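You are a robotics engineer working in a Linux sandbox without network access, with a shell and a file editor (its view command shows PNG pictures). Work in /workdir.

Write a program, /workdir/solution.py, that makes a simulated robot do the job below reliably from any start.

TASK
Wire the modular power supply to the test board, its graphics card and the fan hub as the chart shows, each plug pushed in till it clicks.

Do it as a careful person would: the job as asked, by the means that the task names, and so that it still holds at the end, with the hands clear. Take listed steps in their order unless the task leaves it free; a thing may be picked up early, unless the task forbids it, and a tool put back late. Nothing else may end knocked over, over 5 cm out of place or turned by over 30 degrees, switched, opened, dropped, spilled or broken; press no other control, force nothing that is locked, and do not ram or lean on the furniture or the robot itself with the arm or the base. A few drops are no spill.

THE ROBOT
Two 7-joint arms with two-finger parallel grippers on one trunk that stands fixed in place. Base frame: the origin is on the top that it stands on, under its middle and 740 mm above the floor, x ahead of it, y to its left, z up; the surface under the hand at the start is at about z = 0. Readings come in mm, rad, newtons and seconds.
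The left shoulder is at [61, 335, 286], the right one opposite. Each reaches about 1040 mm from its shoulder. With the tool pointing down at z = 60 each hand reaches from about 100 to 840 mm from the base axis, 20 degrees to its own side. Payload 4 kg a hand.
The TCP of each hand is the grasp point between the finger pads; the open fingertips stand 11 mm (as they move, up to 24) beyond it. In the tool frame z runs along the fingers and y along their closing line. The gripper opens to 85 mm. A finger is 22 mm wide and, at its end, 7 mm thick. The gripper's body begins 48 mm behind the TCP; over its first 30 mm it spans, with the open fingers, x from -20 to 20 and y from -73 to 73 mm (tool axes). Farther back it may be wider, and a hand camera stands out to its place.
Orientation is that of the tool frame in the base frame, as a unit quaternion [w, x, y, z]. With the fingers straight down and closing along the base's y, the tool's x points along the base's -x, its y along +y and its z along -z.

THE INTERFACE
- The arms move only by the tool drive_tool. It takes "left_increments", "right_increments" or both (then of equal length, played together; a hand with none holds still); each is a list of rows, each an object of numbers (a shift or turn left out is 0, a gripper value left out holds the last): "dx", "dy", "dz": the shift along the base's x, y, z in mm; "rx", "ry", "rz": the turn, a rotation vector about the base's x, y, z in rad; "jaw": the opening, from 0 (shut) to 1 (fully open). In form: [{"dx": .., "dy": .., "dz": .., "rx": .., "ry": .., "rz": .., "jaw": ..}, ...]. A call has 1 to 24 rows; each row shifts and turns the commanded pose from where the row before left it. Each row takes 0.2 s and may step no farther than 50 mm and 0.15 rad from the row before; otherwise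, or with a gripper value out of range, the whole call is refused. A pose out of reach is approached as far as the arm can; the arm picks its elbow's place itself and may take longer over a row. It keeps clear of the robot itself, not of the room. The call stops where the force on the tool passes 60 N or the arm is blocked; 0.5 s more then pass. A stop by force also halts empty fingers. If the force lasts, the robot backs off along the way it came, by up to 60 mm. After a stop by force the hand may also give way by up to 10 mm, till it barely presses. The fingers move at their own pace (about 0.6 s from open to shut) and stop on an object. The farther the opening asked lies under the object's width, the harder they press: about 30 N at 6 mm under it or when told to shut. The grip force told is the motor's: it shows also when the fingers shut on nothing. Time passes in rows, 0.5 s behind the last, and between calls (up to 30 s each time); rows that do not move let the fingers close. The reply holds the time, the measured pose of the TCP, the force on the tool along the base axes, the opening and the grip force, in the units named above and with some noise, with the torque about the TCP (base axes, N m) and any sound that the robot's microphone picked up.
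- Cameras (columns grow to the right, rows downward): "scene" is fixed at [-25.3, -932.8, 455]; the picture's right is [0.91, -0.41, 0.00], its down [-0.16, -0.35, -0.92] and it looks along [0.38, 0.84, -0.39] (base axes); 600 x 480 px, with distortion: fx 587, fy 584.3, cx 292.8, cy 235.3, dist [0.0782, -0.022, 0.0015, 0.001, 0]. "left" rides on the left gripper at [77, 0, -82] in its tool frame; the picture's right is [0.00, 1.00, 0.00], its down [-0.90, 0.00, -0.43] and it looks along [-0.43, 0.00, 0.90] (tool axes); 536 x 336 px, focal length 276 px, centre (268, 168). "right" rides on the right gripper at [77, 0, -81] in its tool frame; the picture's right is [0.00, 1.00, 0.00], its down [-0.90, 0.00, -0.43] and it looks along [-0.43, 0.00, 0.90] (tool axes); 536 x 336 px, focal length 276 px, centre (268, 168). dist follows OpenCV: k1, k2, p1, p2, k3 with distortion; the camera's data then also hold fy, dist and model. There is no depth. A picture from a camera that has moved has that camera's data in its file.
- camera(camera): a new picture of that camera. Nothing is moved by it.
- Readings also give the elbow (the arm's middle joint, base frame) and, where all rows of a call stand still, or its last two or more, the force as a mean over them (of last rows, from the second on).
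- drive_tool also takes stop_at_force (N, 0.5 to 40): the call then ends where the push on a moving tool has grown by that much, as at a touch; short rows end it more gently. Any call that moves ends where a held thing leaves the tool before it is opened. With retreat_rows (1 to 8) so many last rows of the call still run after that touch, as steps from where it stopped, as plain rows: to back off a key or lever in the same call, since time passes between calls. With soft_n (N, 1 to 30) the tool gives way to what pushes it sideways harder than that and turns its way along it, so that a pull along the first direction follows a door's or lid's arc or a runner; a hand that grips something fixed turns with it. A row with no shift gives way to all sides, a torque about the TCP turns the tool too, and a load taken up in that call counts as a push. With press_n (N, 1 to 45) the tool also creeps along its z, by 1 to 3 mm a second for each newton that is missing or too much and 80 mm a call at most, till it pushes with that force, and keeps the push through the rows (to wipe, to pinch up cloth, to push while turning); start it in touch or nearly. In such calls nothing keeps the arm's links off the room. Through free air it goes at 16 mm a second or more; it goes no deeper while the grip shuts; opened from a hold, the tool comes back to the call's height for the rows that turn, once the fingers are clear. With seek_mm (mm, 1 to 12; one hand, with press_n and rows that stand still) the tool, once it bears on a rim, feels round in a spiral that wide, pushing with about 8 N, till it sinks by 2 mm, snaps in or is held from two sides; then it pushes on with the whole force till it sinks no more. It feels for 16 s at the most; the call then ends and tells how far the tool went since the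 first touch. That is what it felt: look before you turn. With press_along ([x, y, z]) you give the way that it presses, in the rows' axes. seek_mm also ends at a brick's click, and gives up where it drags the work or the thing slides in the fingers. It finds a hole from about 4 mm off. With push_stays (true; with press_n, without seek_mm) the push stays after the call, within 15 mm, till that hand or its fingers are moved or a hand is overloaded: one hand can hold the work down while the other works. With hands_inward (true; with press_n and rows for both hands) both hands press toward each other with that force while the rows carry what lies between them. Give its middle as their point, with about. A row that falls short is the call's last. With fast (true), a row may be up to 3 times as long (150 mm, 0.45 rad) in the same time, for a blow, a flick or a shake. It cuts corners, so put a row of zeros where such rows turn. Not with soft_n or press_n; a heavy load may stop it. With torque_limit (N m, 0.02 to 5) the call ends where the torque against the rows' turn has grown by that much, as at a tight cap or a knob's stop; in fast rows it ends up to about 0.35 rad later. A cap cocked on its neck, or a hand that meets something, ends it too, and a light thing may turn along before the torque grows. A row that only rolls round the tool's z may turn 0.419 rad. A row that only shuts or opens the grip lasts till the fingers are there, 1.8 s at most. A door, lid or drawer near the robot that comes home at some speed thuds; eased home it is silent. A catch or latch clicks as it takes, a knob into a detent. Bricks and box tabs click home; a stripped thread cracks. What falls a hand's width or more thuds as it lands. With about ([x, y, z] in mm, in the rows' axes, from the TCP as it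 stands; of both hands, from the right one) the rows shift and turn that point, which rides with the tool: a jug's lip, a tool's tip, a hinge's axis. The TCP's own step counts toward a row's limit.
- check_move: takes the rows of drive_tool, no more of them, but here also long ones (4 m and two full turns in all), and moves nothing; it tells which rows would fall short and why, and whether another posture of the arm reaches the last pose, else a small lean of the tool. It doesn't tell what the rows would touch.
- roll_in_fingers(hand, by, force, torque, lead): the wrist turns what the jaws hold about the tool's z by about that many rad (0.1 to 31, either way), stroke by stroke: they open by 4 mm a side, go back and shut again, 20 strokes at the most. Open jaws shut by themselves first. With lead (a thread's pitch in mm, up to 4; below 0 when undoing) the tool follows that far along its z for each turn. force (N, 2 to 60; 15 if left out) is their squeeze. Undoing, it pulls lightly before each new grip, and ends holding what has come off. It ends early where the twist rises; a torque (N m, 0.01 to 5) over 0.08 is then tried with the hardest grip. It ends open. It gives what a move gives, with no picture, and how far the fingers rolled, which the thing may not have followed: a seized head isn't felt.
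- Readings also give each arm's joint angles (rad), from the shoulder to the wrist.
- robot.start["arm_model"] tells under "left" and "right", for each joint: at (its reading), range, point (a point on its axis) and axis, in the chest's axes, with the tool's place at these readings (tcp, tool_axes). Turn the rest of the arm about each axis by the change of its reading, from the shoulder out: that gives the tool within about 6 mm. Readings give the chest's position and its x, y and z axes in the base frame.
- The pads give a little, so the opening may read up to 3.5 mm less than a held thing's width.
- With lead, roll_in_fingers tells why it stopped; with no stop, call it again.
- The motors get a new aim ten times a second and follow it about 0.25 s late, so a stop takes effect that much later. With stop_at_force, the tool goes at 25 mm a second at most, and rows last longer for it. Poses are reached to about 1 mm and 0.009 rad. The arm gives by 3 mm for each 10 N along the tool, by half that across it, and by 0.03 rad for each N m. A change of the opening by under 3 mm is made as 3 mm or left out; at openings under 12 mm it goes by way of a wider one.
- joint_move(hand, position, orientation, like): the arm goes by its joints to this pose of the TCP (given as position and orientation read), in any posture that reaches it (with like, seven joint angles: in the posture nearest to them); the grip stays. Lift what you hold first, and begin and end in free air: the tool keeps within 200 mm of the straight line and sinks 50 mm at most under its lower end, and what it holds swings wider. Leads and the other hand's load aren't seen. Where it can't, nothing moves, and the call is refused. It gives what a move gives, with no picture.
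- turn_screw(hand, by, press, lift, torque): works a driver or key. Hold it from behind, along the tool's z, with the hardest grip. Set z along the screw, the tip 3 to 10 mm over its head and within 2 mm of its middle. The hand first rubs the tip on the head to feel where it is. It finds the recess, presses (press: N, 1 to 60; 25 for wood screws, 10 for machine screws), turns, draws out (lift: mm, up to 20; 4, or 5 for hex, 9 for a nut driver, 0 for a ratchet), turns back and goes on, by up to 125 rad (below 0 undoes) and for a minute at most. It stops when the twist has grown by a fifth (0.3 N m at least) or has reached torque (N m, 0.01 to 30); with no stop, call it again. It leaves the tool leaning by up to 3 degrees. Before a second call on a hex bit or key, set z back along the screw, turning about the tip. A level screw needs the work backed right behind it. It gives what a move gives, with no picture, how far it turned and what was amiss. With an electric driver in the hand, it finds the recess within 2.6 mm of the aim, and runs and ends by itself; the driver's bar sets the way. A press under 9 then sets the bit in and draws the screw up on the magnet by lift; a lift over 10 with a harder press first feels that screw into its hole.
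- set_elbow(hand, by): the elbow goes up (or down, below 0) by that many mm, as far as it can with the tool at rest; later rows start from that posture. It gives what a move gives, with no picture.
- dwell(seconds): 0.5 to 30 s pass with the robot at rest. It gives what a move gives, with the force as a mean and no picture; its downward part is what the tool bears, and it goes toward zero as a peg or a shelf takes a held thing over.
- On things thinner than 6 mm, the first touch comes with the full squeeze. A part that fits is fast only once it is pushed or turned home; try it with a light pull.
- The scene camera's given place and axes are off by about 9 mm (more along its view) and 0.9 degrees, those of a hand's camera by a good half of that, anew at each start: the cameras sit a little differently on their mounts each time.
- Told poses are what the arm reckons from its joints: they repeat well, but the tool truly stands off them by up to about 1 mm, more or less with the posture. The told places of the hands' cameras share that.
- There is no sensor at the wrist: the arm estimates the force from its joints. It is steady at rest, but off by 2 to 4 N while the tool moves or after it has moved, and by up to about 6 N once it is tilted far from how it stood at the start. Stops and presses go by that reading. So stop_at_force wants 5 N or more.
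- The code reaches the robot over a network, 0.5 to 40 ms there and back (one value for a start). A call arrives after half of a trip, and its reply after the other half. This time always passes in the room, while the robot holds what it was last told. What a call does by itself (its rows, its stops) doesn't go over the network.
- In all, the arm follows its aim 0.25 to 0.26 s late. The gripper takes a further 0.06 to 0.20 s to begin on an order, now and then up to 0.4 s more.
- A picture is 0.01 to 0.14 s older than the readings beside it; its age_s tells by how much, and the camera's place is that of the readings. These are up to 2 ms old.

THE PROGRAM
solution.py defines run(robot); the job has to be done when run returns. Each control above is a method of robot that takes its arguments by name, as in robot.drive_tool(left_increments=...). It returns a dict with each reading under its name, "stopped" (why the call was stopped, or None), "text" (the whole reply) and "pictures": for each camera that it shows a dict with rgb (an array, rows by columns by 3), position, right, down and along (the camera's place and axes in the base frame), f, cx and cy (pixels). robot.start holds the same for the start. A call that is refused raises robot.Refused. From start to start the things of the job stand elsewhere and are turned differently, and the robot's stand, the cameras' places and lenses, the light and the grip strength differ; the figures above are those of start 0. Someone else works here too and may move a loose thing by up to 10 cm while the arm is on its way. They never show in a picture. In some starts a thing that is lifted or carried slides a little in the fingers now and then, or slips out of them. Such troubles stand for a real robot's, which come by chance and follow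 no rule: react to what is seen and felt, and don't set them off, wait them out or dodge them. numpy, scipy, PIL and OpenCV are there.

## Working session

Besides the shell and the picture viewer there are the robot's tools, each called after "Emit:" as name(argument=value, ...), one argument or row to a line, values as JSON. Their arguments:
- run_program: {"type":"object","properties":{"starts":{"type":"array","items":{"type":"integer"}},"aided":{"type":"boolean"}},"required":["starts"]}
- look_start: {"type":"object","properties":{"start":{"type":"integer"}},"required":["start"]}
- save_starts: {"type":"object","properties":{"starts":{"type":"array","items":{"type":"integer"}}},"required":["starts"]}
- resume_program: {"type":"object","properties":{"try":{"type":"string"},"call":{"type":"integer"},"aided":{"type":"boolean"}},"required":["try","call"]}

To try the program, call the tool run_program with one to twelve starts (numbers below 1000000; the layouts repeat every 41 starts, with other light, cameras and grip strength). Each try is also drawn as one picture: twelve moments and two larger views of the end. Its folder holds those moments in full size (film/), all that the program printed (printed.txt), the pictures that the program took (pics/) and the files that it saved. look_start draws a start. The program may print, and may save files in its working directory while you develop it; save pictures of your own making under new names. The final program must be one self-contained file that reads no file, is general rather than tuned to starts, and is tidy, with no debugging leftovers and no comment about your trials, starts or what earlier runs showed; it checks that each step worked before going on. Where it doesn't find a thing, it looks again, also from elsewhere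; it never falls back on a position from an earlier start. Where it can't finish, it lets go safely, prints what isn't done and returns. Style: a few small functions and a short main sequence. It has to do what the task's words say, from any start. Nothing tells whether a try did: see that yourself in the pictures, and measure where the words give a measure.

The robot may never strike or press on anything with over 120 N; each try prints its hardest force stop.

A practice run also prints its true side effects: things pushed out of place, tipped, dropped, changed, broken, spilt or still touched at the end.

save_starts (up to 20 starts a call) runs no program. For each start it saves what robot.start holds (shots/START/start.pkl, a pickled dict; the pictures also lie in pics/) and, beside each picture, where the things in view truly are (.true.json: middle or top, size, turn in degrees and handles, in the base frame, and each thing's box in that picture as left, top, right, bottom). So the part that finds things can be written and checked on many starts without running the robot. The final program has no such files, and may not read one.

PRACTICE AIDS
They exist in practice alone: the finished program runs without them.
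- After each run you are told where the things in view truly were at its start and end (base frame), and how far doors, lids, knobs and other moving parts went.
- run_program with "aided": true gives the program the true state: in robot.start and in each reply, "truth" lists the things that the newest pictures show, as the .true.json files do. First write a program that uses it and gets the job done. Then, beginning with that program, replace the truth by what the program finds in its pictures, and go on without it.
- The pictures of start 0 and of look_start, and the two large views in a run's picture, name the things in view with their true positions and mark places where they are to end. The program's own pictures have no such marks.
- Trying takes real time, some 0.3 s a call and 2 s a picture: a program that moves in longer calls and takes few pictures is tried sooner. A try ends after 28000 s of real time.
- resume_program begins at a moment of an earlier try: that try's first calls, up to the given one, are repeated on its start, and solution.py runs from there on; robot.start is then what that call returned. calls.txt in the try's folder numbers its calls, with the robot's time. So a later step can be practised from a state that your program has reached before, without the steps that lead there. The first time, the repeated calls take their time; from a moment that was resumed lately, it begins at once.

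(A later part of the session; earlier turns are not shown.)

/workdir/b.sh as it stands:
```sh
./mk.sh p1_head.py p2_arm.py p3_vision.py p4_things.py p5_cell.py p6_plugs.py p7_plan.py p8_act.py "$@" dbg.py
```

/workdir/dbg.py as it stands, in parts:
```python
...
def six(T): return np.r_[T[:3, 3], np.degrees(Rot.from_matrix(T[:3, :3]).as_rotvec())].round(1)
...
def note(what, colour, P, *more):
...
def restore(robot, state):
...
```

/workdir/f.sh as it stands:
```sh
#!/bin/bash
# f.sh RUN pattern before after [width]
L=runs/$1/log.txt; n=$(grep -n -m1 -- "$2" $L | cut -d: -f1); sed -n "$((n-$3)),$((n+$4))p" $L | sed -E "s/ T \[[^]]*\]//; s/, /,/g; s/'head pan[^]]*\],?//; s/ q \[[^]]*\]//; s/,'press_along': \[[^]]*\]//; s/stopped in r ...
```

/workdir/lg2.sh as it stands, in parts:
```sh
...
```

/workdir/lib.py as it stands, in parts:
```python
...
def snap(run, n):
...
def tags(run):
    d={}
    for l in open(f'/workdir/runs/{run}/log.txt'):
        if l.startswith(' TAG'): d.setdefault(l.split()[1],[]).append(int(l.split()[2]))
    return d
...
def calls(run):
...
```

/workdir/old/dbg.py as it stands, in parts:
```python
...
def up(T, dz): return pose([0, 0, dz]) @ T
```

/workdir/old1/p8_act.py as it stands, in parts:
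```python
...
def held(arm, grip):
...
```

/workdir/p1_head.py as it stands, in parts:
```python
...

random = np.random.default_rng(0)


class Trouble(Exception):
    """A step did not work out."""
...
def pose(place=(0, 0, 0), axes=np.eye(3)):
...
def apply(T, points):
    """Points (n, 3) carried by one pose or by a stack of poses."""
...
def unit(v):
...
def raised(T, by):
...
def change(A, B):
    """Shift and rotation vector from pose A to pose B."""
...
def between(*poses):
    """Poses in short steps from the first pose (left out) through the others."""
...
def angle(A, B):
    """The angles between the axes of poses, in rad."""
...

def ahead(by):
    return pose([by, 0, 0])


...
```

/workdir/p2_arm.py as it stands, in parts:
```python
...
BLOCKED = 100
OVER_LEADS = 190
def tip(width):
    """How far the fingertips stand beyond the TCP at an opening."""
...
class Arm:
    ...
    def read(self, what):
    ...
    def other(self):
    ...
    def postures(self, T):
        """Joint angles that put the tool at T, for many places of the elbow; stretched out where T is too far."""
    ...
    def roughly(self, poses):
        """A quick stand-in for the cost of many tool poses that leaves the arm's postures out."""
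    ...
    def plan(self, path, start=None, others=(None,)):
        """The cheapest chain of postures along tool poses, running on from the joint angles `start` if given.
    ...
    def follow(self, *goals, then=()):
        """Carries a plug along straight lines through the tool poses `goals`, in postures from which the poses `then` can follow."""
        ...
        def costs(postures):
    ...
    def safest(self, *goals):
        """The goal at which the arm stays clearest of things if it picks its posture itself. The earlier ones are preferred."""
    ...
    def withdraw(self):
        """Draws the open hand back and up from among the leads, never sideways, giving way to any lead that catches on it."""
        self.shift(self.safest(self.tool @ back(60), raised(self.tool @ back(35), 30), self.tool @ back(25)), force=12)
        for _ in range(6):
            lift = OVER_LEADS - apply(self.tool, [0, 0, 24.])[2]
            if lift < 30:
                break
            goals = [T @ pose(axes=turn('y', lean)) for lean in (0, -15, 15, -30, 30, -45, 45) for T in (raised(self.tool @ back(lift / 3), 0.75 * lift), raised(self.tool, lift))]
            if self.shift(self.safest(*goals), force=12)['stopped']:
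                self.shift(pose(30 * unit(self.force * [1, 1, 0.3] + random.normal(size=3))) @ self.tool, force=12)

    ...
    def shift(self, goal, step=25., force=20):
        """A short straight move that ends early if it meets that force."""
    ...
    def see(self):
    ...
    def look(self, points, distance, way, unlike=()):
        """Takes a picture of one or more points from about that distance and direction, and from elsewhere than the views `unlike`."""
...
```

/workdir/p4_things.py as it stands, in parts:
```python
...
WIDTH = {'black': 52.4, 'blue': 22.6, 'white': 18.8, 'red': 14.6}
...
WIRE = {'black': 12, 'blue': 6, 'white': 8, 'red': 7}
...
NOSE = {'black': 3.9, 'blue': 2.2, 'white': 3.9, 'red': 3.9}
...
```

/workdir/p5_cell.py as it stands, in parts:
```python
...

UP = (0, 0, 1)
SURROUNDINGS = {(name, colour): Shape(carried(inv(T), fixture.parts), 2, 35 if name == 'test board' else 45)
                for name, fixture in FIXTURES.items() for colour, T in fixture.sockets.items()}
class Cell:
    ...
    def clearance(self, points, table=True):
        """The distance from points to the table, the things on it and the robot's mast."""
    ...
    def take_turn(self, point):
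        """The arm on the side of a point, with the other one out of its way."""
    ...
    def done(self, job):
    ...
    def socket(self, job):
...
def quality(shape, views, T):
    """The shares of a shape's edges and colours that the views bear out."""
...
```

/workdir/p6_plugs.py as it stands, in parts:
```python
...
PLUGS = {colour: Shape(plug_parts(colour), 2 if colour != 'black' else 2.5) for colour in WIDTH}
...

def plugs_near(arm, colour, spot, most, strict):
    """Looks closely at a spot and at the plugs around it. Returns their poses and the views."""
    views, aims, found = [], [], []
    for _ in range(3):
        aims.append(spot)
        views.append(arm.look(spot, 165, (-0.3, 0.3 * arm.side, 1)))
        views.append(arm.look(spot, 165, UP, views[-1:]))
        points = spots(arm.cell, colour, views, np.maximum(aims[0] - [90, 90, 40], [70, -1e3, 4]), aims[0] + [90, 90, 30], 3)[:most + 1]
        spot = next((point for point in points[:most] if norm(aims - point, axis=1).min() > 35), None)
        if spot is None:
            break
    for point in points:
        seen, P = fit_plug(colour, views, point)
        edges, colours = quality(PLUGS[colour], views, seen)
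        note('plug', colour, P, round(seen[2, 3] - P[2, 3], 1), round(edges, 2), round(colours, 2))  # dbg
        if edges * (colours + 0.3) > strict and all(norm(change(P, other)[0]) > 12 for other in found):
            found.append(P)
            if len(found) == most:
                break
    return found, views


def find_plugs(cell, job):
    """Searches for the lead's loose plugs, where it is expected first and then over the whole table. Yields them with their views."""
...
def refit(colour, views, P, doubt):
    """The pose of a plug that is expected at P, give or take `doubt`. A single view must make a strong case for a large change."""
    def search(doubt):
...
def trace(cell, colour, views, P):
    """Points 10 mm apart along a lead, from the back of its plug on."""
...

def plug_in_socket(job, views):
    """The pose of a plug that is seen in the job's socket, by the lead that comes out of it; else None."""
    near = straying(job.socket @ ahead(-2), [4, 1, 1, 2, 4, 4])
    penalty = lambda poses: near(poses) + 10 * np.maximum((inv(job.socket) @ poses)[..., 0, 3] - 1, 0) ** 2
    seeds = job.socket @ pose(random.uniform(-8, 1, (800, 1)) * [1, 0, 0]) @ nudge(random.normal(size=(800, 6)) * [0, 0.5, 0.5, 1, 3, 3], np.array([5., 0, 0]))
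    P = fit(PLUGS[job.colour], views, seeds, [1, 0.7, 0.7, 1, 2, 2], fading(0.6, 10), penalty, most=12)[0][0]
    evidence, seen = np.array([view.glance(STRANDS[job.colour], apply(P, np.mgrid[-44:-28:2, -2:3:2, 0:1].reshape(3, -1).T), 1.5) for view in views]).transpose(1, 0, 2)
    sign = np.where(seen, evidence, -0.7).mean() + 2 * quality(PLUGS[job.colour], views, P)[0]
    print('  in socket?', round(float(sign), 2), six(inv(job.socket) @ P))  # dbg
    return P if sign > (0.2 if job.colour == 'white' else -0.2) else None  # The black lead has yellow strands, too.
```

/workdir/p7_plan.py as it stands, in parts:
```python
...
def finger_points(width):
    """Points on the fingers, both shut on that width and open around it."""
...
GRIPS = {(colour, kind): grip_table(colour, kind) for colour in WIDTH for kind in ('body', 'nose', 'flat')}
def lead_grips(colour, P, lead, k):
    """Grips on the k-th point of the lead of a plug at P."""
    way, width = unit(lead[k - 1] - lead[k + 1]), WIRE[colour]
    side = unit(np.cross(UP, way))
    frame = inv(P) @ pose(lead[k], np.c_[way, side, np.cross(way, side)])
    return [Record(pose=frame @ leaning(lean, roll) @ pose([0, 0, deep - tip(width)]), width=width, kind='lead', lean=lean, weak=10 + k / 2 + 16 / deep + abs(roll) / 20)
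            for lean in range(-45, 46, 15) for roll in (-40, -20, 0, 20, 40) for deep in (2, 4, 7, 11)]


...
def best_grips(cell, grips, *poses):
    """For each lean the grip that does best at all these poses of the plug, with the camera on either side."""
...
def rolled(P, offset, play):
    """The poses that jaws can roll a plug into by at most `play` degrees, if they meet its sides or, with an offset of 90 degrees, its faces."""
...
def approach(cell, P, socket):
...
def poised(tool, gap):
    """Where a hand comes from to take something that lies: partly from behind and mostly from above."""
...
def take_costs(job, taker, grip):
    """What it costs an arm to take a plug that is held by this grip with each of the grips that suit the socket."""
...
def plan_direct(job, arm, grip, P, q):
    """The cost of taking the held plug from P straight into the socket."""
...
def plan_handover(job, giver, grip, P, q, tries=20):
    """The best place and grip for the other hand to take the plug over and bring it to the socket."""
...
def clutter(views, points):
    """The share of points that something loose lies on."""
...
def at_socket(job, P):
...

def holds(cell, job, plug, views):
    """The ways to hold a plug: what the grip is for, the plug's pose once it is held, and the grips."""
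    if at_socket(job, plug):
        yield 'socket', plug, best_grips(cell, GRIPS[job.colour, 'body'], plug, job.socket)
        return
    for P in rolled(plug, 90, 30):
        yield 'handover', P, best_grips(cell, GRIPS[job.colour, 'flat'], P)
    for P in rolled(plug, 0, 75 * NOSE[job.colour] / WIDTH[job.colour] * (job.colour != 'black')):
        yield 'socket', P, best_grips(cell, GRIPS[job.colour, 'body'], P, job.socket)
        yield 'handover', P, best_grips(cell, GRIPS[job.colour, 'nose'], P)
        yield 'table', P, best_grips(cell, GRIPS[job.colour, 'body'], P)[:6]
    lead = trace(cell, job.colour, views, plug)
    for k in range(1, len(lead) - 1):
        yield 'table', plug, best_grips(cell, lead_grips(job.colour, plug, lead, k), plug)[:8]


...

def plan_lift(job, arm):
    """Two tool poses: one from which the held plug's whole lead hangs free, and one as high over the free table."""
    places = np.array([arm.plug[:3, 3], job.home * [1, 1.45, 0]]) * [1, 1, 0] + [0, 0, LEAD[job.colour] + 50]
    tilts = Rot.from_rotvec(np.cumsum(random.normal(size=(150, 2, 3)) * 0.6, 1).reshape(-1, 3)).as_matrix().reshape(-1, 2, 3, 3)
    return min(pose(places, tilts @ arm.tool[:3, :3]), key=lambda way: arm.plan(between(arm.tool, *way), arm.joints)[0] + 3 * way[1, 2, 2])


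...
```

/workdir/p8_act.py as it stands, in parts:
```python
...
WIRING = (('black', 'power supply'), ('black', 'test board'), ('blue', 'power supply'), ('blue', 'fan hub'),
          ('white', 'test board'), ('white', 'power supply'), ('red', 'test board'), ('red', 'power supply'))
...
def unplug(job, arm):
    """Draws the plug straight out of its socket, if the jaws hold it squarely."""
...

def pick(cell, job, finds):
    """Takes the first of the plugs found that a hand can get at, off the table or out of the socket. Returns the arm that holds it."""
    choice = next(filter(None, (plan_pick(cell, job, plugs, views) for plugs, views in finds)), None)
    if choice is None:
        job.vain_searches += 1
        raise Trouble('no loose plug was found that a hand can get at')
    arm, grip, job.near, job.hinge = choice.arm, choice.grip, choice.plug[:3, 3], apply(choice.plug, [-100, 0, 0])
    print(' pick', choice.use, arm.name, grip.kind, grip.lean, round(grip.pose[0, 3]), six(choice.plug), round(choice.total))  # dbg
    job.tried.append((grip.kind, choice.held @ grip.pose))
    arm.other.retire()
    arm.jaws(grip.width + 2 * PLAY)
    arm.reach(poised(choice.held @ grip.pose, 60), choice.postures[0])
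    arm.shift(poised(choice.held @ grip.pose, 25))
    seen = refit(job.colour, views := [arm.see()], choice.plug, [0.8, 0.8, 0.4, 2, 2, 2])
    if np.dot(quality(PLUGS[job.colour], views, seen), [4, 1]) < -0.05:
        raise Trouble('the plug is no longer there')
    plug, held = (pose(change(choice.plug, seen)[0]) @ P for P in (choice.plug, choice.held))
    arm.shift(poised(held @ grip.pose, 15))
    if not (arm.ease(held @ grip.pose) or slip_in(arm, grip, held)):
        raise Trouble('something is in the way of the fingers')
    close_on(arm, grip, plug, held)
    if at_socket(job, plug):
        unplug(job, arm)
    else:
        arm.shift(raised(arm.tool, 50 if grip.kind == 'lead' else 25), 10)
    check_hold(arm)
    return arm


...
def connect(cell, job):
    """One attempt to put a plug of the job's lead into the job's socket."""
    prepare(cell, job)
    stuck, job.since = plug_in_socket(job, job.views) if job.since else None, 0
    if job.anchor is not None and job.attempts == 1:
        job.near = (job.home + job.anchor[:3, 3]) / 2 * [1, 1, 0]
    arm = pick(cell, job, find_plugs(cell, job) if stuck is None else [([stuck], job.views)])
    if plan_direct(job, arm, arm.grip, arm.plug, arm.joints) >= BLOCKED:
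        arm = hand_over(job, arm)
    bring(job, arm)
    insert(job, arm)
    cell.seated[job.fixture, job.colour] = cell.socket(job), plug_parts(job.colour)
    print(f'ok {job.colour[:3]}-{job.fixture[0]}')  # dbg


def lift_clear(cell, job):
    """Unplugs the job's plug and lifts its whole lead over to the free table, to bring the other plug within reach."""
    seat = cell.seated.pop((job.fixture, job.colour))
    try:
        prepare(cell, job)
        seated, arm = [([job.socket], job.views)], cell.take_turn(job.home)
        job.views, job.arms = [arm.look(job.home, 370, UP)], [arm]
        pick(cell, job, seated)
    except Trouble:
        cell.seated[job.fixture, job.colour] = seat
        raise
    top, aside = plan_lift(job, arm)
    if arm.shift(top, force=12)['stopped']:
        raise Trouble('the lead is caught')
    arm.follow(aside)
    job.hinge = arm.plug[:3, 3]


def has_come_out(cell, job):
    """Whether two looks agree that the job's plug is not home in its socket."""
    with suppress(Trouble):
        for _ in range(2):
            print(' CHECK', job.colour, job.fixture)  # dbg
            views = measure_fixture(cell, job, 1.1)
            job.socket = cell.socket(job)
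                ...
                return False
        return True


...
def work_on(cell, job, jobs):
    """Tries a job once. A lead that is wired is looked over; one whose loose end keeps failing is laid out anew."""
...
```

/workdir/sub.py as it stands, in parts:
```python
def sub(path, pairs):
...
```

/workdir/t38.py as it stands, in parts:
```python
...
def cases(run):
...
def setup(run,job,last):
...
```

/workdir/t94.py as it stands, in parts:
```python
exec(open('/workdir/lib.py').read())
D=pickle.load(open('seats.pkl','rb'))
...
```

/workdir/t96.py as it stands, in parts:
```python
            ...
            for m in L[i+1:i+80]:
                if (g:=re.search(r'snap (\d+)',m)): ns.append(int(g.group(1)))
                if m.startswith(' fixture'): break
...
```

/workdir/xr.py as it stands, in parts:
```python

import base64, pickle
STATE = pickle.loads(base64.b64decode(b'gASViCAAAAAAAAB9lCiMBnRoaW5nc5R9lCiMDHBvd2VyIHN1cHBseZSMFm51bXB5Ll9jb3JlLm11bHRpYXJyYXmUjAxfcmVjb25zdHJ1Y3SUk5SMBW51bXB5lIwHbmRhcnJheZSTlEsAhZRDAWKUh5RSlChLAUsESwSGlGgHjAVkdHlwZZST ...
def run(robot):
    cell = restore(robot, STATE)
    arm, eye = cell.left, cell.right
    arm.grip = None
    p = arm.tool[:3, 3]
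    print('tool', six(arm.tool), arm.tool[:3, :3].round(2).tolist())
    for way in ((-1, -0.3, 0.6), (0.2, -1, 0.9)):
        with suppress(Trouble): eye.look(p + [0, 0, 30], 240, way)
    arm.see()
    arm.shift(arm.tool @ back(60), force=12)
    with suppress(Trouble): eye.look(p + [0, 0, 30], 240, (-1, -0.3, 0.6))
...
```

```bash
cd /workdir; cat sub.py; cat > e50.py <<'E'
from sub import sub
sub('p1_head.py', [("def ahead(by):", '''def pointing(place, way):
    """A pose with x along a way and y level."""
    side = unit(np.cross(UP, way))
    return pose(place, np.c_[way, side, np.cross(way, side)])


def ahead(by):'''),
 ("random = np.random.default_rng(0)\n", "random = np.random.default_rng(0)\nUP = (0, 0, 1)\n")])
sub('p5_cell.py', [("UP = (0, 0, 1)\n", "")])
sub('p2_arm.py', [("        for _ in range(6):\n            lift = OVER_LEADS", "        for force in (12, 12, 12, 12, 12, 12, 22, 32, 40):\n            lift = OVER_LEADS"),
 ("if self.shift(self.safest(*goals), force=12)['stopped']:", "if self.shift(self.safest(*goals), force=force)['stopped']:")])
sub('p6_plugs.py', [("def plugs_near(arm", '''def look_closely(arm, spot):
    first = arm.look(spot, 165, (-0.3, 0.3 * arm.side, 1))
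    return [first, arm.look(spot, 165, UP, [first])]


def plugs_near(arm'''),
 ("""        views.append(arm.look(spot, 165, (-0.3, 0.3 * arm.side, 1)))
        views.append(arm.look(spot, 165, UP, views[-1:]))
""", "        views += look_closely(arm, spot)\n"),
 ("def plug_in_socket(job, views):", '''def along_lead(cell, job, plug, views):
    """Follows a lead away from its plug. Yields where the plug would be if the lead ended sooner, with views of what comes after."""
    for _ in range(3):
        if len(lead := trace(cell, job.colour, views, plug)) < 7:
            return
        plug = pointing(lead[-4], unit(lead[-5] - lead[-3])) @ ahead(13)
        views = look_closely(cell.take_turn(lead[-1]), lead[-1])
        note('standin', job.colour, plug, len(lead))  # dbg
        yield plug, views


def plug_in_socket(job, views):''')])
sub('p7_plan.py', [("""    way, width = unit(lead[k - 1] - lead[k + 1]), WIRE[colour]
    side = unit(np.cross(UP, way))
    frame = inv(P) @ pose(lead[k], np.c_[way, side, np.cross(way, side)])
""", "    frame, width = inv(P) @ pointing(lead[k], unit(lead[k - 1] - lead[k + 1])), WIRE[colour]\n"),
 (("def holds(cell, job, plug, views):", "def plan_lift("), '''def lead_holds(cell, job, plug, views):
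    lead = trace(cell, job.colour, views, plug)
    for k in range(1, len(lead) - 1):
        yield 'table', plug, best_grips(cell, lead_grips(job.colour, plug, lead, k), plug)[:8]


def plug_holds(cell, job, plug, views):
    """The ways to hold a plug: what the grip is for, the plug's pose once it is held, and the grips."""
    if at_socket(job, plug):
        yield 'socket', plug, best_grips(cell, GRIPS[job.colour, 'body'], plug, job.socket)
        return
    for P in rolled(plug, 90, 30):
        yield 'handover', P, best_grips(cell, GRIPS[job.colour, 'flat'], P)
    for P in rolled(plug, 0, 75 * NOSE[job.colour] / WIDTH[job.colour] * (job.colour != 'black')):
        yield 'socket', P, best_grips(cell, GRIPS[job.colour, 'body'], P, job.socket)
        yield 'handover', P, best_grips(cell, GRIPS[job.colour, 'nose'], P)
        yield 'table', P, best_grips(cell, GRIPS[job.colour, 'body'], P)[:6]
    yield from lead_holds(cell, job, plug, views)


def hindrance(cell, job, grip, tool, views):
    """A cost for loose things under the fingers, for fixed ones beside their way down, and for grips like those that were tried."""
    landing = [(x, side * (grip.width / 2 + y), tip(grip.width)) for x in (-10, -5, 0, 5, 10) for y in (4, 9, 14) for side in (-1, 1)]
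    sweep = apply(np.array([poised(tool, gap) for gap in range(8, 50, 4)]), finger_points(grip.width))
    return (40 * clutter(views, apply(tool, landing)) + 25 * np.clip(1.4 - cell.clearance(sweep, table=False).min() / 6, 0, 1)
            + sum(3 + 10 * (angle(T, tool) < 0.15) + 6 * (norm(change(T, tool)[0]) < 15) for kind, T in job.tried if kind == grip.kind))


def pick_options(cell, job, plug, views, holds):
    """The grips on a plug that either arm can reach, with their costs."""
    for use, P, grips in holds(cell, job, plug, views):
        onward = approach(cell, P, job.socket) if use == 'socket' else np.array([P, raised(P, 80)])
        twist = (use == 'socket') * (20 + WIDTH[job.colour] ** 2 / 35) * abs(P[2, 0] - job.socket[2, 0])
        for grip, arm in itertools.product(grips, job.arms):
            tool = P @ grip.pose
            later = take_costs(job, arm.other, grip).min() if use == 'handover' else 0
            if later + arm.roughly(tool[None])[0] < BLOCKED:
                effort, chain = arm.plan([poised(tool, 60), tool] + between(*onward @ grip.pose), None, [arm.other.rest])
                cost = grip.cost + hindrance(cell, job, grip, tool, views) + twist + norm(change(plug, job.socket)[0]) / 8 + 25 * angle(P, plug)
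                if effort < BLOCKED:
                    yield Record(use=use, cost=cost, effort=effort, later=later, arm=arm, grip=grip, plug=plug, held=P, postures=chain, far=holds is lead_holds)


def plan_pick(cell, job, plugs, views, holds=plug_holds):
    """Which plug to take, with which hand, grip and posture; None if no hand can get at one."""
    options, best = [option for plug in plugs for option in pick_options(cell, job, plug, views, holds)], Record(total=np.inf)
    for option, mate in itertools.product(options, plugs * (job.fixture == 'power supply')):  # The other plug is dragged along, and only the right side is free.
        option.cost += 3 * WIRE[job.colour] * (np.cross(option.plug[:3, 0], change(option.plug, mate)[0])[2] > 10)
    options.sort(key=lambda option: option.cost + option.effort + option.later)
    for (use, extra), arm in itertools.product((('socket', 0), ('handover', 0), ('table', 85)), cell.arms):
        for option in [option for option in options if option.use == use and option.arm is arm][:5]:
            if option.cost + option.later + extra < best.total:
                start = (job, arm, option.grip, option.held, option.postures[1])
                onward = 10 * (arm.side * job.home[1] < 0) if use == 'table' else plan_direct(*start) if use == 'socket' else plan_handover(*start).cost
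                option.total = option.cost + option.effort / 2 + extra + onward
                print('  option', use, arm.name, option.grip.kind, option.grip.lean, option.grip.pose[:3, 0].round(1), round(option.grip.pose[0, 3]), round(option.cost, 1), round(option.effort, 1), round(option.total, 1))  # dbg
                best = min(best, option, key=lambda option: option.total)
    return best if options else None


def choose_loose(cell, job):
    """The first pick that a search turns up. A lead whose plugs both lie out of reach is taken farther along."""
    out_of_reach = []
    for plugs, views in find_plugs(cell, job):
        if choice := plan_pick(cell, job, plugs, views):
            return choice
        out_of_reach += [(plug, views) for plug in plugs if job.anchor is None]
    with suppress(Trouble):
        for plug, views in itertools.chain(*(along_lead(cell, job, *find) for find in out_of_reach)):
            if choice := plan_pick(cell, job, [plug], views, lead_holds):
                return choice


''')])
sub('p8_act.py', [(("def pick(cell, job, finds):", "    arm, grip, job.near, job.hinge = choice.arm"), '''def confirm(job, choice):
    """How far off its expected place the chosen plug is seen to lie, from just above it."""
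    seen = refit(job.colour, views := [choice.arm.see()], choice.plug, [0.8, 0.8, 0.4, 2, 2, 2])
    if np.dot(quality(PLUGS[job.colour], views, seen), [4, 1]) < -0.05:
        raise Trouble('the plug is no longer there')
    return pose(change(choice.plug, seen)[0])


def pick(job, choice):
    """Takes the chosen plug off the table or out of the socket. Returns the arm that holds it."""
    if choice is None:
        job.vain_searches += 1
        raise Trouble('no loose plug was found that a hand can get at')
'''),
 (("    seen = refit(job.colour, views := [arm.see()], choice.plug", "    arm.shift(poised(held @ grip.pose, 15))"), "    plug, held = (pose() if choice.far else confirm(job, choice)) @ np.array([choice.plug, choice.held])\n"),
 ("""    if at_socket(job, plug):
        unplug(job, arm)
    else:
""", """    if choice.far:
        hoist(job, arm)
    elif at_socket(job, plug):
        unplug(job, arm)
    else:
"""),
 ("def confirm(job, choice):", '''def hoist(job, arm):
    """Lifts the whole lead over to the free table."""
    top, aside = plan_lift(job, arm)
    if arm.shift(top, force=12)['stopped']:
        raise Trouble('the lead is caught')
    arm.follow(aside)
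    job.hinge = arm.plug[:3, 3]


def confirm(job, choice):'''),
 ("arm = pick(cell, job, find_plugs(cell, job) if stuck is None else [([stuck], job.views)])", "arm = pick(job, choose_loose(cell, job) if stuck is None else plan_pick(cell, job, [stuck], job.views))"),
 (("        seated, arm = [([job.socket], job.views)]", "def has_come_out"), '''        views, arm = job.views, cell.take_turn(job.home)
        job.views, job.arms = [arm.look(job.home, 370, UP)], [arm]
        pick(job, plan_pick(cell, job, [job.socket], views))
    except Trouble:
        cell.seated[job.fixture, job.colour] = seat
        raise
    hoist(job, arm)


''')])
E
python3 e50.py && ./b.sh && python3 chk.py; sed -n '/^def hoist/,/^def hand_over/p' p8_act.py
```

```text
def sub(path, pairs):
    s=open(path).read()
    for a,b in pairs:
        if isinstance(a,tuple):
            i=s.index(a[0]); j=s.index(a[1],i) if a[1] else len(s); s=s[:i]+b+s[j:]
        else:
            assert a in s,(path,a); s=s.replace(a,b)
    open(path,'w').write(s)
undefined: set()
def hoist(job, arm):
    """Lifts the whole lead over to the free table."""
    top, aside = plan_lift(job, arm)
    if arm.shift(top, force=12)['stopped']:
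        raise Trouble('the lead is caught')
    arm.follow(aside)
    job.hinge = arm.plug[:3, 3]


def confirm(job, choice):
    """How far off its expected place the chosen plug is seen to lie, from just above it."""
    seen = refit(job.colour, views := [choice.arm.see()], choice.plug, [0.8, 0.8, 0.4, 2, 2, 2])
    if np.dot(quality(PLUGS[job.colour], views, seen), [4, 1]) < -0.05:
        raise Trouble('the plug is no longer there')
    return pose(change(choice.plug, seen)[0])


def pick(job, choice):
    """Takes the chosen plug off the table or out of the socket. Returns the arm that holds it."""
    if choice is None:
        job.vain_searches += 1
        raise Trouble('no loose plug was found that a hand can get at')
    arm, grip, job.near, job.hinge = choice.arm, choice.grip, choice.plug[:3, 3], apply(choice.plug, [-100, 0, 0])
    print(' pick', choice.use, arm.name, grip.kind, grip.lean, round(grip.pose[0, 3]), six(choice.plug), round(choice.total))  # dbg
    job.tried.append((grip.kind, choice.held @ grip.pose))
    arm.other.retire()
    arm.jaws(grip.width + 2 * PLAY)
    arm.reach(poised(choice.held @ grip.pose, 60), choice.postures[0])
    arm.shift(poised(choice.held @ grip.pose, 25))
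    plug, held = (pose() if choice.far else confirm(job, choice)) @ np.array([choice.plug, choice.held])
    arm.shift(poised(held @ grip.pose, 15))
    if not (arm.ease(held @ grip.pose) or slip_in(arm, grip, held)):
        raise Trouble('something is in the way of the fingers')
    close_on(arm, grip, plug, held)
    if choice.far:
        hoist(job, arm)
    elif at_socket(job, plug):
        unplug(job, arm)
    else:
        arm.shift(raised(arm.tool, 50 if grip.kind == 'lead' else 25), 10)
    check_hold(arm)
    return arm


def hand_over(job, giver):
```

```bash
cd /workdir; sed -i 's/places = np.array(\[arm.plug\[:3, 3\], job.home \* \[1, 1.45, 0\]\])/places = np.array([arm.tool[:3, 3], job.home * [1, 1.45, 0]])/' p7_plan.py; grep -n "1.45" p7_plan.py; cat > t102.py <<'E'
from t38 import *
for run in sys.argv[2:]:
    for job,last,Ps in cases(run):
        if not ' '.join(job[1:]).startswith(sys.argv[1]): continue
        c,j,vs=setup(run,job,last); t=time.time(); buf=io.StringIO()
        with contextlib.redirect_stdout(buf): o=plan_pick(c,j,Ps[:2 if j.anchor is None else 1],vs)
        if o is None: print(run,'none'); continue
        tool=o.held@o.grip.pose; sweep = apply(np.array([poised(tool, gap) for gap in range(8, 50, 4)]), finger_points(o.grip.width))
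        print(run,job[1:4],'->',o.use,o.arm.name,o.grip.kind,o.grip.lean,'cost',round(o.cost),round(o.effort),round(o.total),six(inv(c.things['power supply'][0])@o.plug).round(),'sweep',c.clearance(sweep,table=False).min().round(1),f'{time.time()-t:.0f}s',flush=True)
        if run[-3:] in ('270','265','275'): print(buf.getvalue())
E
(python3 t102.py "black test board 0" 044_start{265,270,251,255,272,276} > o1.txt &  python3 t102.py "black test board 0" 044_start{275,277,278,279,282} > o2.txt; wait); cat o1.txt o2.txt
```

```text
275:    places = np.array([arm.tool[:3, 3], job.home * [1, 1.45, 0]]) * [1, 1, 0] + [0, 0, LEAD[job.colour] + 50]
044_start265 ['black', 'test', 'board'] -> handover left nose 30 cost 45 4 97 [-123.  -94.    5.   -0.   -2.  -19.] sweep 8.7 9s
  option socket left body 60 [0.5 0.  0.9] -20 146.1 11.2 156.4
  option handover left nose 20 [0.9 0.  0.3] 8 44.5 3.1 98.7
  option handover left nose 30 [0.9 0.  0.5] 6 44.5 4.1 97.1
  option handover left nose 20 [-0.9 -0.  -0.3] 8 44.5 7.4 103.2
  option handover left nose 30 [-0.9 -0.  -0.5] 6 44.5 7.3 119.4
  option handover left nose 10 [1.  0.  0.2] 12 63.2 4.0 114.5
  option handover right nose 0 [1. 0. 0.] 13 65.8 5.7 102.7
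  option handover right nose 10 [1.  0.  0.2] 12 63.2 6.6 103.5
  option handover right nose 10 [-1.  -0.  -0.2] 12 63.2 5.7 106.6
  option handover right nose 0 [-1. -0.  0.] 13 65.8 4.5 108.0

044_start270 ['black', 'test', 'board'] -> handover left nose 30 cost 45 6 94 [-119.  -98.    5.    0.   -1.  -22.] sweep 8.5 10s
  option socket left body 60 [0.5 0.  0.9] -20 145.3 14.8 156.4
  option socket left body 70 [0.3 0.  0.9] -19 148.1 13.6 158.5
  option handover left nose 30 [0.9 0.  0.5] 6 45.3 5.5 94.0
  option handover left nose 30 [-0.9 -0.  -0.5] 6 45.3 2.1 102.8
  option handover left nose 20 [-0.9 -0.  -0.3] 8 56.1 2.2 112.4
  option handover left nose 10 [-1.  -0.  -0.2] 12 57.9 4.1 116.5
  option handover left nose 20 [0.9 0.  0.3] 8 56.1 5.5 106.1
  option handover right nose 10 [1.  0.  0.2] 12 57.9 5.9 100.0
  option handover right nose 10 [-1.  -0.  -0.2] 12 57.9 4.5 103.1
  option handover right nose 20 [0.9 0.  0.3] 8 56.1 9.6 105.3
  option handover right nose 20 [-0.9 -0.  -0.3] 8 56.1 8.4 106.5

044_start251 ['black', 'test', 'board'] -> handover right nose -50 cost 50 5 84 [-177. -113.    5.    2.    2.  -37.] sweep 39.1 9s
044_start255 ['black', 'test', 'board'] -> handover right nose -60 cost 50 4 86 [-146. -121.    5.    2.    7.  -36.] sweep 28.3 7s
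044_start272 ['black', 'test', 'board'] -> handover right nose 20 cost 41 4 78 [-128.  -76.    5.    1.    6.  -20.] sweep 8.5 11s
044_start276 ['black', 'test', 'board'] -> handover right nose 10 cost 42 4 78 [-135.  -86.    5.    1.    0.  -18.] sweep 14.2 9s
044_start275 ['black', 'test', 'board'] -> handover right nose 20 cost 58 13 101 [-119.  -92.    5.    1.    2.  -16.] sweep 4.7 12s
  option socket left body 60 [0.5 0.  0.9] -20 140.2 13.8 150.4
  option socket left body 70 [0.3 0.  0.9] -19 143.3 14.8 157.8
  option handover left nose 20 [-0.9 -0.  -0.3] 8 58.5 2.2 118.5
  option handover left nose 20 [0.9 0.  0.3] 8 58.5 5.7 109.5
  option handover left nose 30 [0.9 0.  0.5] 6 58.9 5.9 108.1
  option handover left nose 30 [-0.9 -0.  -0.5] 6 58.9 2.0 124.1
  option handover left nose 0 [1. 0. 0.] 13 66.6 11.3 115.6
  option handover right nose 20 [-0.9 -0.  -0.3] 8 58.5 7.8 110.1
  option handover right nose 20 [0.9 0.  0.3] 8 58.5 12.8 101.1
  option handover right nose 0 [1. 0. 0.] 13 66.6 12.1 102.1
  option handover right nose 10 [1.  0.  0.2] 12 67.8 9.7 103.3
  option handover right nose 10 [-1.  -0.  -0.2] 12 67.8 5.3 112.7

044_start277 ['black', 'test', 'board'] -> handover right nose -10 cost 46 2 79 [-159. -102.    5.    1.   -0.  -25.] sweep 26.6 8s
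044_start278 ['black', 'test', 'board'] -> handover right nose 0 cost 43 8 77 [-134. -111.    6.    1.   -1.  -27.] sweep 15.1 11s
044_start279 ['black', 'test', 'board'] -> handover right nose 0 cost 45 1 73 [-146. -115.    5.    2.    4.  -28.] sweep 22.9 10s
044_start282 ['black', 'test', 'board'] -> handover right nose -50 cost 52 3 82 [-190. -128.    5.    0.    2.  -48.] sweep 68.7 10s
```

```bash
cd /workdir; python3 st2.py 030 031 032 040 042 043 2>/dev/null | grep -E "bla-t (l|r nose [23])" | cut -c1-220; echo; python3 st2.py 031 032 040 042 043 044 2>/dev/null | grep -oE "bla-t r nose -?[0-9]+( >-?[0-9]+)?" | sort | uniq -c
```

```text
032 t98 bla-t r nose 0 something | bla-t r nose 10 >60+ plug did  | bla-t l flat -180 >60+
040 148 bla-t l body 0 plug must | bla-t r nose -50 >50+ S1
042 176 bla-t l nose 20 plug has  | bla-t r nose 0 >60+
042 189 bla-t l body -10 plug must | bla-t r nose -60 >60+
043 218 bla-t r lead 0 plug must | bla-t l body 60 S1

      7 bla-t r nose -10 >50
      3 bla-t r nose -10 >60
      1 bla-t r nose -30
      2 bla-t r nose -50
      8 bla-t r nose -50 >50
      2 bla-t r nose -50 >60
      1 bla-t r nose -60 >60
      5 bla-t r nose 0
      3 bla-t r nose 0 >50
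     18 bla-t r nose 0 >60
      2 bla-t r nose 0 >70
      1 bla-t r nose 0 >90
      2 bla-t r nose 10
      2 bla-t r nose 10 >60
      4 bla-t r nose 10 >70
```

```bash
cd /workdir; cat > mks.py <<'E'
"""mks.py "RUN|JOB text|colour fixture,colour fixture" ... -> xr.py : resumes at the start of these jobs"""
import sys,pickle,base64,re
exec(open('/workdir/lib.py').read())
S={}
for a in sys.argv[1:]:
    run,job,todo=a.split('|'); L=open(f'runs/{run}/log.txt').read(); i=L.index('\n JOB '+job)
    k=int(re.findall(r'\n    #(\d+) (?:jm|dr)',L[:i])[-1]); n=int(re.search(r' snap (\d+)',L[i:]).group(1))
    r=[c for c in calls(run) if c[0]==k][0][4]
    S[round(r['t'],1)]=(snap(run,n)['state'],todo.split(',')); print(run,'call',k,'t',r['t'], [l for l in open(f'runs/{run}/calls.txt') if re.match(rf'\s*{k}\b',l)][0][:80])
open('xr.py','w').write(f"\nimport base64, pickle\nSTATES = pickle.loads(base64.b64decode({base64.b64encode(pickle.dumps(S))!r}))\n"+'''
def run(robot):
    state, todo = STATES[min(STATES, key=lambda t: abs(t - robot.start['t']))]
    cell, jobs = restore(robot, state), []
    for colour, fixture in WIRING:
        home = np.array([330., 300 if colour in ('white', 'red') else -300, 0])
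        jobs.append(Record(colour=colour, fixture=fixture, home=home, near=home, tried=[], laid=[], attempts=0, failures=0, vain_searches=0, since=0, checked=False))
    while due := [job for job in jobs if not cell.done(job) and job.attempts < 4 and f'{job.colour[:3]}-{job.fixture[0]}' in todo]:
        work_on(cell, max(due, key=lambda job: job.since), jobs)
''')
E
python3 mks.py "044_start265|black test board 0|bla-t" "044_start270|black test board 0|bla-t" "044_start275|black test board 0|bla-t" "044_start282|red test board 0|red-t,red-p" && ./b.sh xr.py
```

```text
044_start265 call 132 t 235.5 132 235.5 s joint_move

044_start270 call 92 t 168.1 92 168.1 s joint_move

044_start275 call 125 t 241.8 125 241.8 s joint_move

044_start282 call 837 t 1612.0 837 1614.4 s joint_move
```

Emit:
resume_program(
  try="044_start265",
  call=132,
  aided=true,
)

```text
start 265: the program ran to its end; ended at 1338 s after 573 calls; force stops 0; side effects: none; picture: runs/046_start265/film.png
truly, at the start (base frame, mm): twenty-four-pin power lead middle [280.0, -284.0, 8.0]; black twenty-four-pin plug middle [359.0, -216.0, 7.0], turned -75.0 degrees; black twenty-four-pin plug middle [381.0, -299.0, 7.0], turned -75.0 degrees; eight-pin power lead middle [201.0, 238.0, 4.0]; white eight-pin plug middle [317.0, 248.0, 7.0], turned -98.0 degrees; white eight-pin plug middle [310.0, 196.0, 7.0], turned -98.0 degrees; six-pin power lead middle [312.0, 296.0, 4.0]; red six-pin plug middle [405.0, 345.0, 7.0], turned -67.0 degrees; red six-pin plug middle [424.0, 299.0, 7.0], turned -67.0 degrees; four-pin power lead middle [312.0, -529.0, 3.0]; blue four-pin plug middle [400.0, -491.0, 7.0], turned -83.0 degrees; blue four-pin plug middle [406.0, -545.0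, 7.0], turned -83.0 degrees; wiring chart middle [615.0, 149.0, 133.0], turned -95.0 degrees
truly, at the end (base frame, mm): twenty-four-pin power lead middle [289.0, -391.0, 12.0]; black twenty-four-pin plug middle [413.0, -391.0, 27.0], turned -95.0 degrees; black twenty-four-pin plug middle [314.0, -468.0, 22.0], turned 79.0 degrees; eight-pin power lead middle [201.0, 238.0, 4.0]; white eight-pin plug middle [317.0, 248.0, 7.0], turned -98.0 degrees; white eight-pin plug middle [310.0, 196.0, 7.0], turned -98.0 degrees; six-pin power lead middle [312.0, 296.0, 4.0]; red six-pin plug middle [405.0, 345.0, 7.0], turned -67.0 degrees; red six-pin plug middle [424.0, 299.0, 7.0], turned -67.0 degrees; four-pin power lead middle [312.0, -529.0, 3.0]; blue four-pin plug middle [400.0, -491.0, 7.0], turned -83.0 degrees; blue four-pin plug middle [406.0, -545.0, 7.0], turned -83.0 degrees
1 ok; 2 pops; bla-t:plug has turned in the fingers; the black plug came out of the test ; bla-t:no loose plug was found that a; bla-t:no loose plug was found that a
```

Emit:
resume_program(
  try="044_start270",
  call=92,
  aided=true,
)

```text
start 270: the program ran to its end; ended at 689 s after 283 calls; force stops 0; side effects: none; picture: runs/047_start270/film.png
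truly, at the start (base frame, mm): twenty-four-pin power lead middle [292.0, -226.0, 8.0]; black twenty-four-pin plug middle [381.0, -168.0, 7.0], turned -85.0 degrees; black twenty-four-pin plug middle [389.0, -253.0, 7.0], turned -85.0 degrees; eight-pin power lead middle [211.0, 230.0, 4.0]; white eight-pin plug middle [328.0, 239.0, 7.0], turned -99.0 degrees; white eight-pin plug middle [320.0, 187.0, 7.0], turned -99.0 degrees; six-pin power lead middle [257.0, 356.0, 4.0]; red six-pin plug middle [365.0, 375.0, 7.0], turned -93.0 degrees; red six-pin plug middle [362.0, 325.0, 7.0], turned -93.0 degrees; four-pin power lead middle [472.0, -277.0, 3.0]; blue four-pin plug middle [565.0, -301.0, 7.0], turned -121.0 degrees; blue four-pin plug middle [537.0, -347.0, 7.0], turned -121.0 degrees; wiring chart middle [647.0, 231.0, 133.0], turned -89.0 degrees
truly, at the end (base frame, mm): twenty-four-pin power lead middle [298.0, -141.0, 34.0]; black twenty-four-pin plug middle [417.0, -107.0, 30.0], turned -92.0 degrees; black twenty-four-pin plug middle [265.0, -93.0, 34.0], turned -56.0 degrees; eight-pin power lead middle [211.0, 230.0, 4.0]; white eight-pin plug middle [328.0, 239.0, 7.0], turned -99.0 degrees; white eight-pin plug middle [320.0, 187.0, 7.0], turned -99.0 degrees; six-pin power lead middle [257.0, 356.0, 4.0]; red six-pin plug middle [365.0, 375.0, 7.0], turned -93.0 degrees; red six-pin plug middle [362.0, 325.0, 7.0], turned -93.0 degrees; four-pin power lead middle [472.0, -277.0, 3.0]; blue four-pin plug middle [565.0, -301.0, 7.0], turned -121.0 degrees; blue four-pin plug middle [537.0, -347.0, 7.0], turned -121.0 degrees
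0 ok; 0 pops; bla-t:something is in the way of the; bla-t:something is in the way of the; bla-t:plug slipped out of the finger; bla-t:plug must be taken anew
```

Emit:
resume_program(
  try="044_start275",
  call=125,
  aided=true,
)

```text
start 275: the program ran to its end; ended at 547 s after 159 calls; force stops 0; side effects: none; picture: runs/048_start275/film.png
truly, at the start (base frame, mm): twenty-four-pin power lead middle [279.0, -237.0, 8.0]; black twenty-four-pin plug middle [352.0, -162.0, 7.0], turned -71.0 degrees; black twenty-four-pin plug middle [381.0, -243.0, 7.0], turned -71.0 degrees; eight-pin power lead middle [317.0, 206.0, 4.0]; white eight-pin plug middle [431.0, 236.0, 7.0], turned -88.0 degrees; white eight-pin plug middle [433.0, 184.0, 7.0], turned -88.0 degrees; six-pin power lead middle [266.0, 402.0, 4.0]; red six-pin plug middle [372.0, 372.0, 7.0], turned -119.0 degrees; red six-pin plug middle [347.0, 328.0, 7.0], turned -119.0 degrees; four-pin power lead middle [241.0, -474.0, 3.0]; blue four-pin plug middle [336.0, -470.0, 7.0], turned -104.0 degrees; blue four-pin plug middle [323.0, -522.0, 7.0], turned -104.0 degrees; wiring chart middle [627.0, 173.0, 133.0], turned -88.0 degrees
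truly, at the end (base frame, mm): twenty-four-pin power lead middle [367.0, -25.0, 71.0]; black twenty-four-pin plug middle [419.0, -107.0, 32.0], turned -90.0 degrees; black twenty-four-pin plug middle [397.0, -6.0, 42.0], turned -180.0 degrees; eight-pin power lead middle [317.0, 206.0, 4.0]; white eight-pin plug middle [431.0, 236.0, 7.0], turned -88.0 degrees; white eight-pin plug middle [433.0, 184.0, 7.0], turned -88.0 degrees; six-pin power lead middle [266.0, 402.0, 4.0]; red six-pin plug middle [372.0, 372.0, 7.0], turned -119.0 degrees; red six-pin plug middle [347.0, 328.0, 7.0], turned -119.0 degrees; four-pin power lead middle [241.0, -474.0, 3.0]; blue four-pin plug middle [336.0, -470.0, 7.0], turned -104.0 degrees; blue four-pin plug middle [323.0, -522.0, 7.0], turned -104.0 degrees
1 ok; 0 pops; bla-t:something is in the way of the
```

```bash
cd /workdir; for r in 046_start265 047_start270 048_start275; do echo "== $r"; ./lg2.sh $r | cut -c1-330; done
```

```text
== 046_start265

 |handover l nose 30 103 |handover 52 |rdy [1.5 -0.3 -3.1] y-89 t35 |rdy [-0.5 -0.1 1.3] y-89 t35 |XX bla-t plug has turned in the fingers |laid 384 -328
 |in?-0.33,-1.7 |handover r nose 20 89 |handover 34 |rdy [0.9 0.9 -0.4] y-90 t1 |rdy [-0.2 0.5 -0.7] y-90 t1 |rim -0.1~0.3~0.7~0.5~0.4~0.6~0.9~4.9 |d9.5 T |ok bla-t |POP#250 |in?-0.62,-1. |in?-0.63,-1.6 |the black plug came out of the test board |in?0.58,-1.2
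 |in?-0.41,-0.6 |XX bla-t no loose plug was found that a hand can get at
 |XX bla-t no loose plug was found that a hand can get at
 |socket r body 0 42 |POP#558 |laid 430 -359
== 047_start270

 |handover r nose 10 96 |XX bla-t something is in the way of the fingers
 |handover r nose 10 106 |XX bla-t something is in the way of the fingers
 |handover l nose 30 119 |handover 51 |rdy [5.1 -1. -6.8] y-89 t46 |rim 2.7~0.8~0.8~1.2~3.0 |d26.1 F |rdy [8.5 -0.9 16.3] y-80 t3 |rim 7.2 |rim -6.9 |XX bla-t plug slipped out of the fingers
 |in?-0.48,-1. |table r lead 0 119 |XX bla-t plug must be taken anew |laid 181 -92
== 048_start275

 |handover r nose 0 102 |XX bla-t something is in the way of the fingers
 |handover r nose 10 114 |handover 32 |rdy [0.2 0.1 -0.7] y-89 t1 |rim -0.6~1.6 |d8.6 T |ok bla-t |in?0.41,0.1 |in?0.56,0.1
```

```bash
cd /workdir; ./f.sh 046_start265 "#250 " 32 6 150 | sed -E "s/\{'head pan[^}]*\}//"; grep -n "snap" runs/046_start265/log.txt | awk '{print $2,$4,$5}' | tr '\n' ';' | cut -c1-900
```

```text
#219 dr l 623.0 [397.1,-84.5,142.9] F [0.4,0.8,-7.1] w 65.7 0.0   {}
#220 dr l 623.7 [397.1,-84.5,142.9] F [0.3,0.8,-7.1] w 65.7 0.1 {'saf': 12}  {}
#221 dr l 624.4 [397.1,-84.5,142.9] F [0.4,0.8,-6.9] w 65.7 0.0 {'saf': 12}  {}
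#222 dr l 625.2 [397.1,-84.5,142.9] F [0.3,0.8,-7.0] w 65.7 0.0 {'saf': 12}  {}
#223 dr l 625.9 [397.1,-84.5,142.9] F [0.3,0.7,-7.0] w 65.7 0.1 {'saf': 12}  {}
#224 dr l 626.6 [397.1,-84.5,142.9] F [0.3,0.8,-6.9] w 65.7 0.0 {'saf': 12}  {}
#225 dr l 627.4 [397.1,-84.5,142.9] F [0.2,0.9,-7.0] w 65.7 0.1 {'saf': 12}  {}
#226 dr l 628.1 [397.1,-84.5,142.9] F [0.3,0.7,-7.0] w 65.7 0.1 {'saf': 12}  {}
#227 dr l 628.9 [397.1,-84.5,142.9] F [0.2,0.7,-6.9] w 65.7 0.1 {'saf': 22}  {}
#228 dr l 629.6 [397.1,-84.5,142.9] F [0.3,0.8,-6.9] w 65.7 0.1 {'saf': 32}  {}
#229 dr l 630.3 [397.1,-84.5,142.9] F [0.3,0.8,-7.0] w 65.7 0.1 {'saf': 40}  {}
#230 dr l 648.4 [397.1,-84.5,143.0] F [0.1,0.5,-6.6] w 65.7 0.0   {}
#231 dr l 649.1 [397.1,-84.5,143.0] F [0.0,0.5,-6.5] w 65.7 0.1 {'saf': 12}  {}
#232 dr l 649.8 [397.1,-84.5,143.0] F [0.1,0.7,-6.6] w 65.7 0.0 {'saf': 12}  {}
#233 dr l 650.6 [397.1,-84.5,143.0] F [0.1,0.5,-6.6] w 65.7 0.1 {'saf': 12}  {}
#234 dr l 651.3 [397.1,-84.5,143.0] F [0.3,0.6,-6.6] w 65.7 0.2 {'saf': 12}  {}
#235 dr l 652.0 [397.1,-84.5,143.0] F [0.1,0.6,-6.5] w 65.7 0.0 {'saf': 12}  {}
#236 dr l 652.8 [397.1,-84.5,143.0] F [0.1,0.5,-6.7] w 65.7 0.0 {'saf': 12}  {}
#237 dr l 653.5 [397.1,-84.5,143.0] F [0.1,0.6,-6.5] w 65.7 0.0 {'saf': 12}  {}
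#238 dr l 654.2 [397.1,-84.5,143.0] F [0.2,0.8,-6.5] w 65.7 0.1 {'saf': 22}  {}
#239 dr l 655.0 [397.1,-84.5,143.0] F [0.0,0.6,-6.5] w 65.7 0.0 {'saf': 32}  {}
#240 dr l 655.7 [397.1,-84.5,143.0] F [0.0,0.6,-6.5] w 65.7 0.1 {'saf': 40}  {}
#241 jm r 674.5 [326.0,120.9,189.7] e 0.7 dq 0.1 F [0.1,-0.1,-0.1] w 63.5  {}
#242 jm r 677.4 [685.8,-39.7,472.8] e 0.1 dq 0.08 F [1.2,3.5,2.4] w 63.5  {}
#243 jm r 681.1 [740.8,-294.7,634.1] e 3.4 dq 0.1 F [-5.6,7.8,3.3] w 67.9  {}
#244 jm r 682.3 [739.8,-304.4,631.7] e 144.8 dq 0.59 F [-3.1,3.0,3.0] w 67.9 stopped (right hand): the held thing left the tool; the commanded pose is
#245 jm r 684.5 [720.9,-425.3,566.1] e 0.5 dq 0.07 F [1.2,3.1,4.3] w 62.9  {}
#246 jm r 686.4 [612.6,-531.7,479.0] e 0.5 dq 0.07 F [-0.2,1.3,1.7] w 62.9  {}
#247 jm r 688.4 [435.8,-587.1,414.9] e 0.4 dq 0.06 F [0.4,0.6,0.4] w 62.9  {}
#248 jm r 690.3 [250.1,-549.9,399.7] e 0.3 dq 0.07 F [1.0,0.5,-0.2] w 62.9  {}
CHECK black test board
#249 jm l 691.5 [399.3,-56.7,161.6] e 38.6 dq 0.06 F [2.1,-8.9,-25.0] w 64.8  {}
#250 jm l 692.8 [455.1,-21.5,180.6] e 26.5 dq 0.09 F [-6.8,-17.2,-18.1] w 67.9  {'heard': 'pop'}
#251 jm l 694.4 [484.6,-55.6,76.5] e 0.9 dq 0.13 F [-1.9,0.5,2.1] w 66.3  {}
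#252 jm l 696.2 [457.4,79.2,138.9] e 127.8 dq 0.28 F [-2.6,-11.2,-7.2] w 67.6 stopped (left hand): the arm was blocked (hand on something outside); th
#253 jm l 697.4 [465.2,55.0,187.4] e 32.4 dq 0.04 F [-5.7,-20.3,-18.5] w 67.6  {}
#254 jm l 700.2 [416.8,263.6,389.1] e 0.7 dq 0.06 F [-0.4,0.4,0.7] w 66.0  {}
#255 jm l 702.7 [249.9,400.0,400.2] e 0.2 dq 0.03 F [-0.9,0.8,0.7] w 65.7  {}
#256 jm r 705.0 [418.8,-351.1,302.3] e 0.6 dq 0.07 F [0.0,-1.5,0.7] w 62.9  {}
#4 0 right;#9 1 right;#13 2 right;#16 3 right;#20 4 right;#25 5 right;#36 6 left;#52 7 left;#53 8 right;#55 9 left;#56 10 right;#73 11 right;#74 12 right;#78 13 left;#98 14 right;#103 15 right;#107 16 right;#110 17 right;#114 18 right;#119 19 right;#128 20 right;#139 21 right;#140 22 left;#142 23 right;#143 24 left;#158 25 left;#159 26 left;#170 27 right;#204 l 589.0;#259 28 right;#264 29 right;#269 30 right;#274 31 right;#279 32 right;#286 33 right;#295 34 right;#300 35 right;#303 36 right;#308 37 right;#312 38 right;#317 39 right;#322 40 right;#329 41 right;#333 42 right;#336 43 right;#340 44 right;#345 45 right;#352 46 right;#357 47 right;#367 48 left;#372 49 left;#380 50 right;#383 51 right;#387 52 right;#392 53 right;#400 54 left;#403 55 left;#408 56 right;#413 57 right;#421 58 right;#426 59 right;#430 60 right;#435 61 right;#439 62 right;#444 63 right;#449 64 right;#454 65 right;#4
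```

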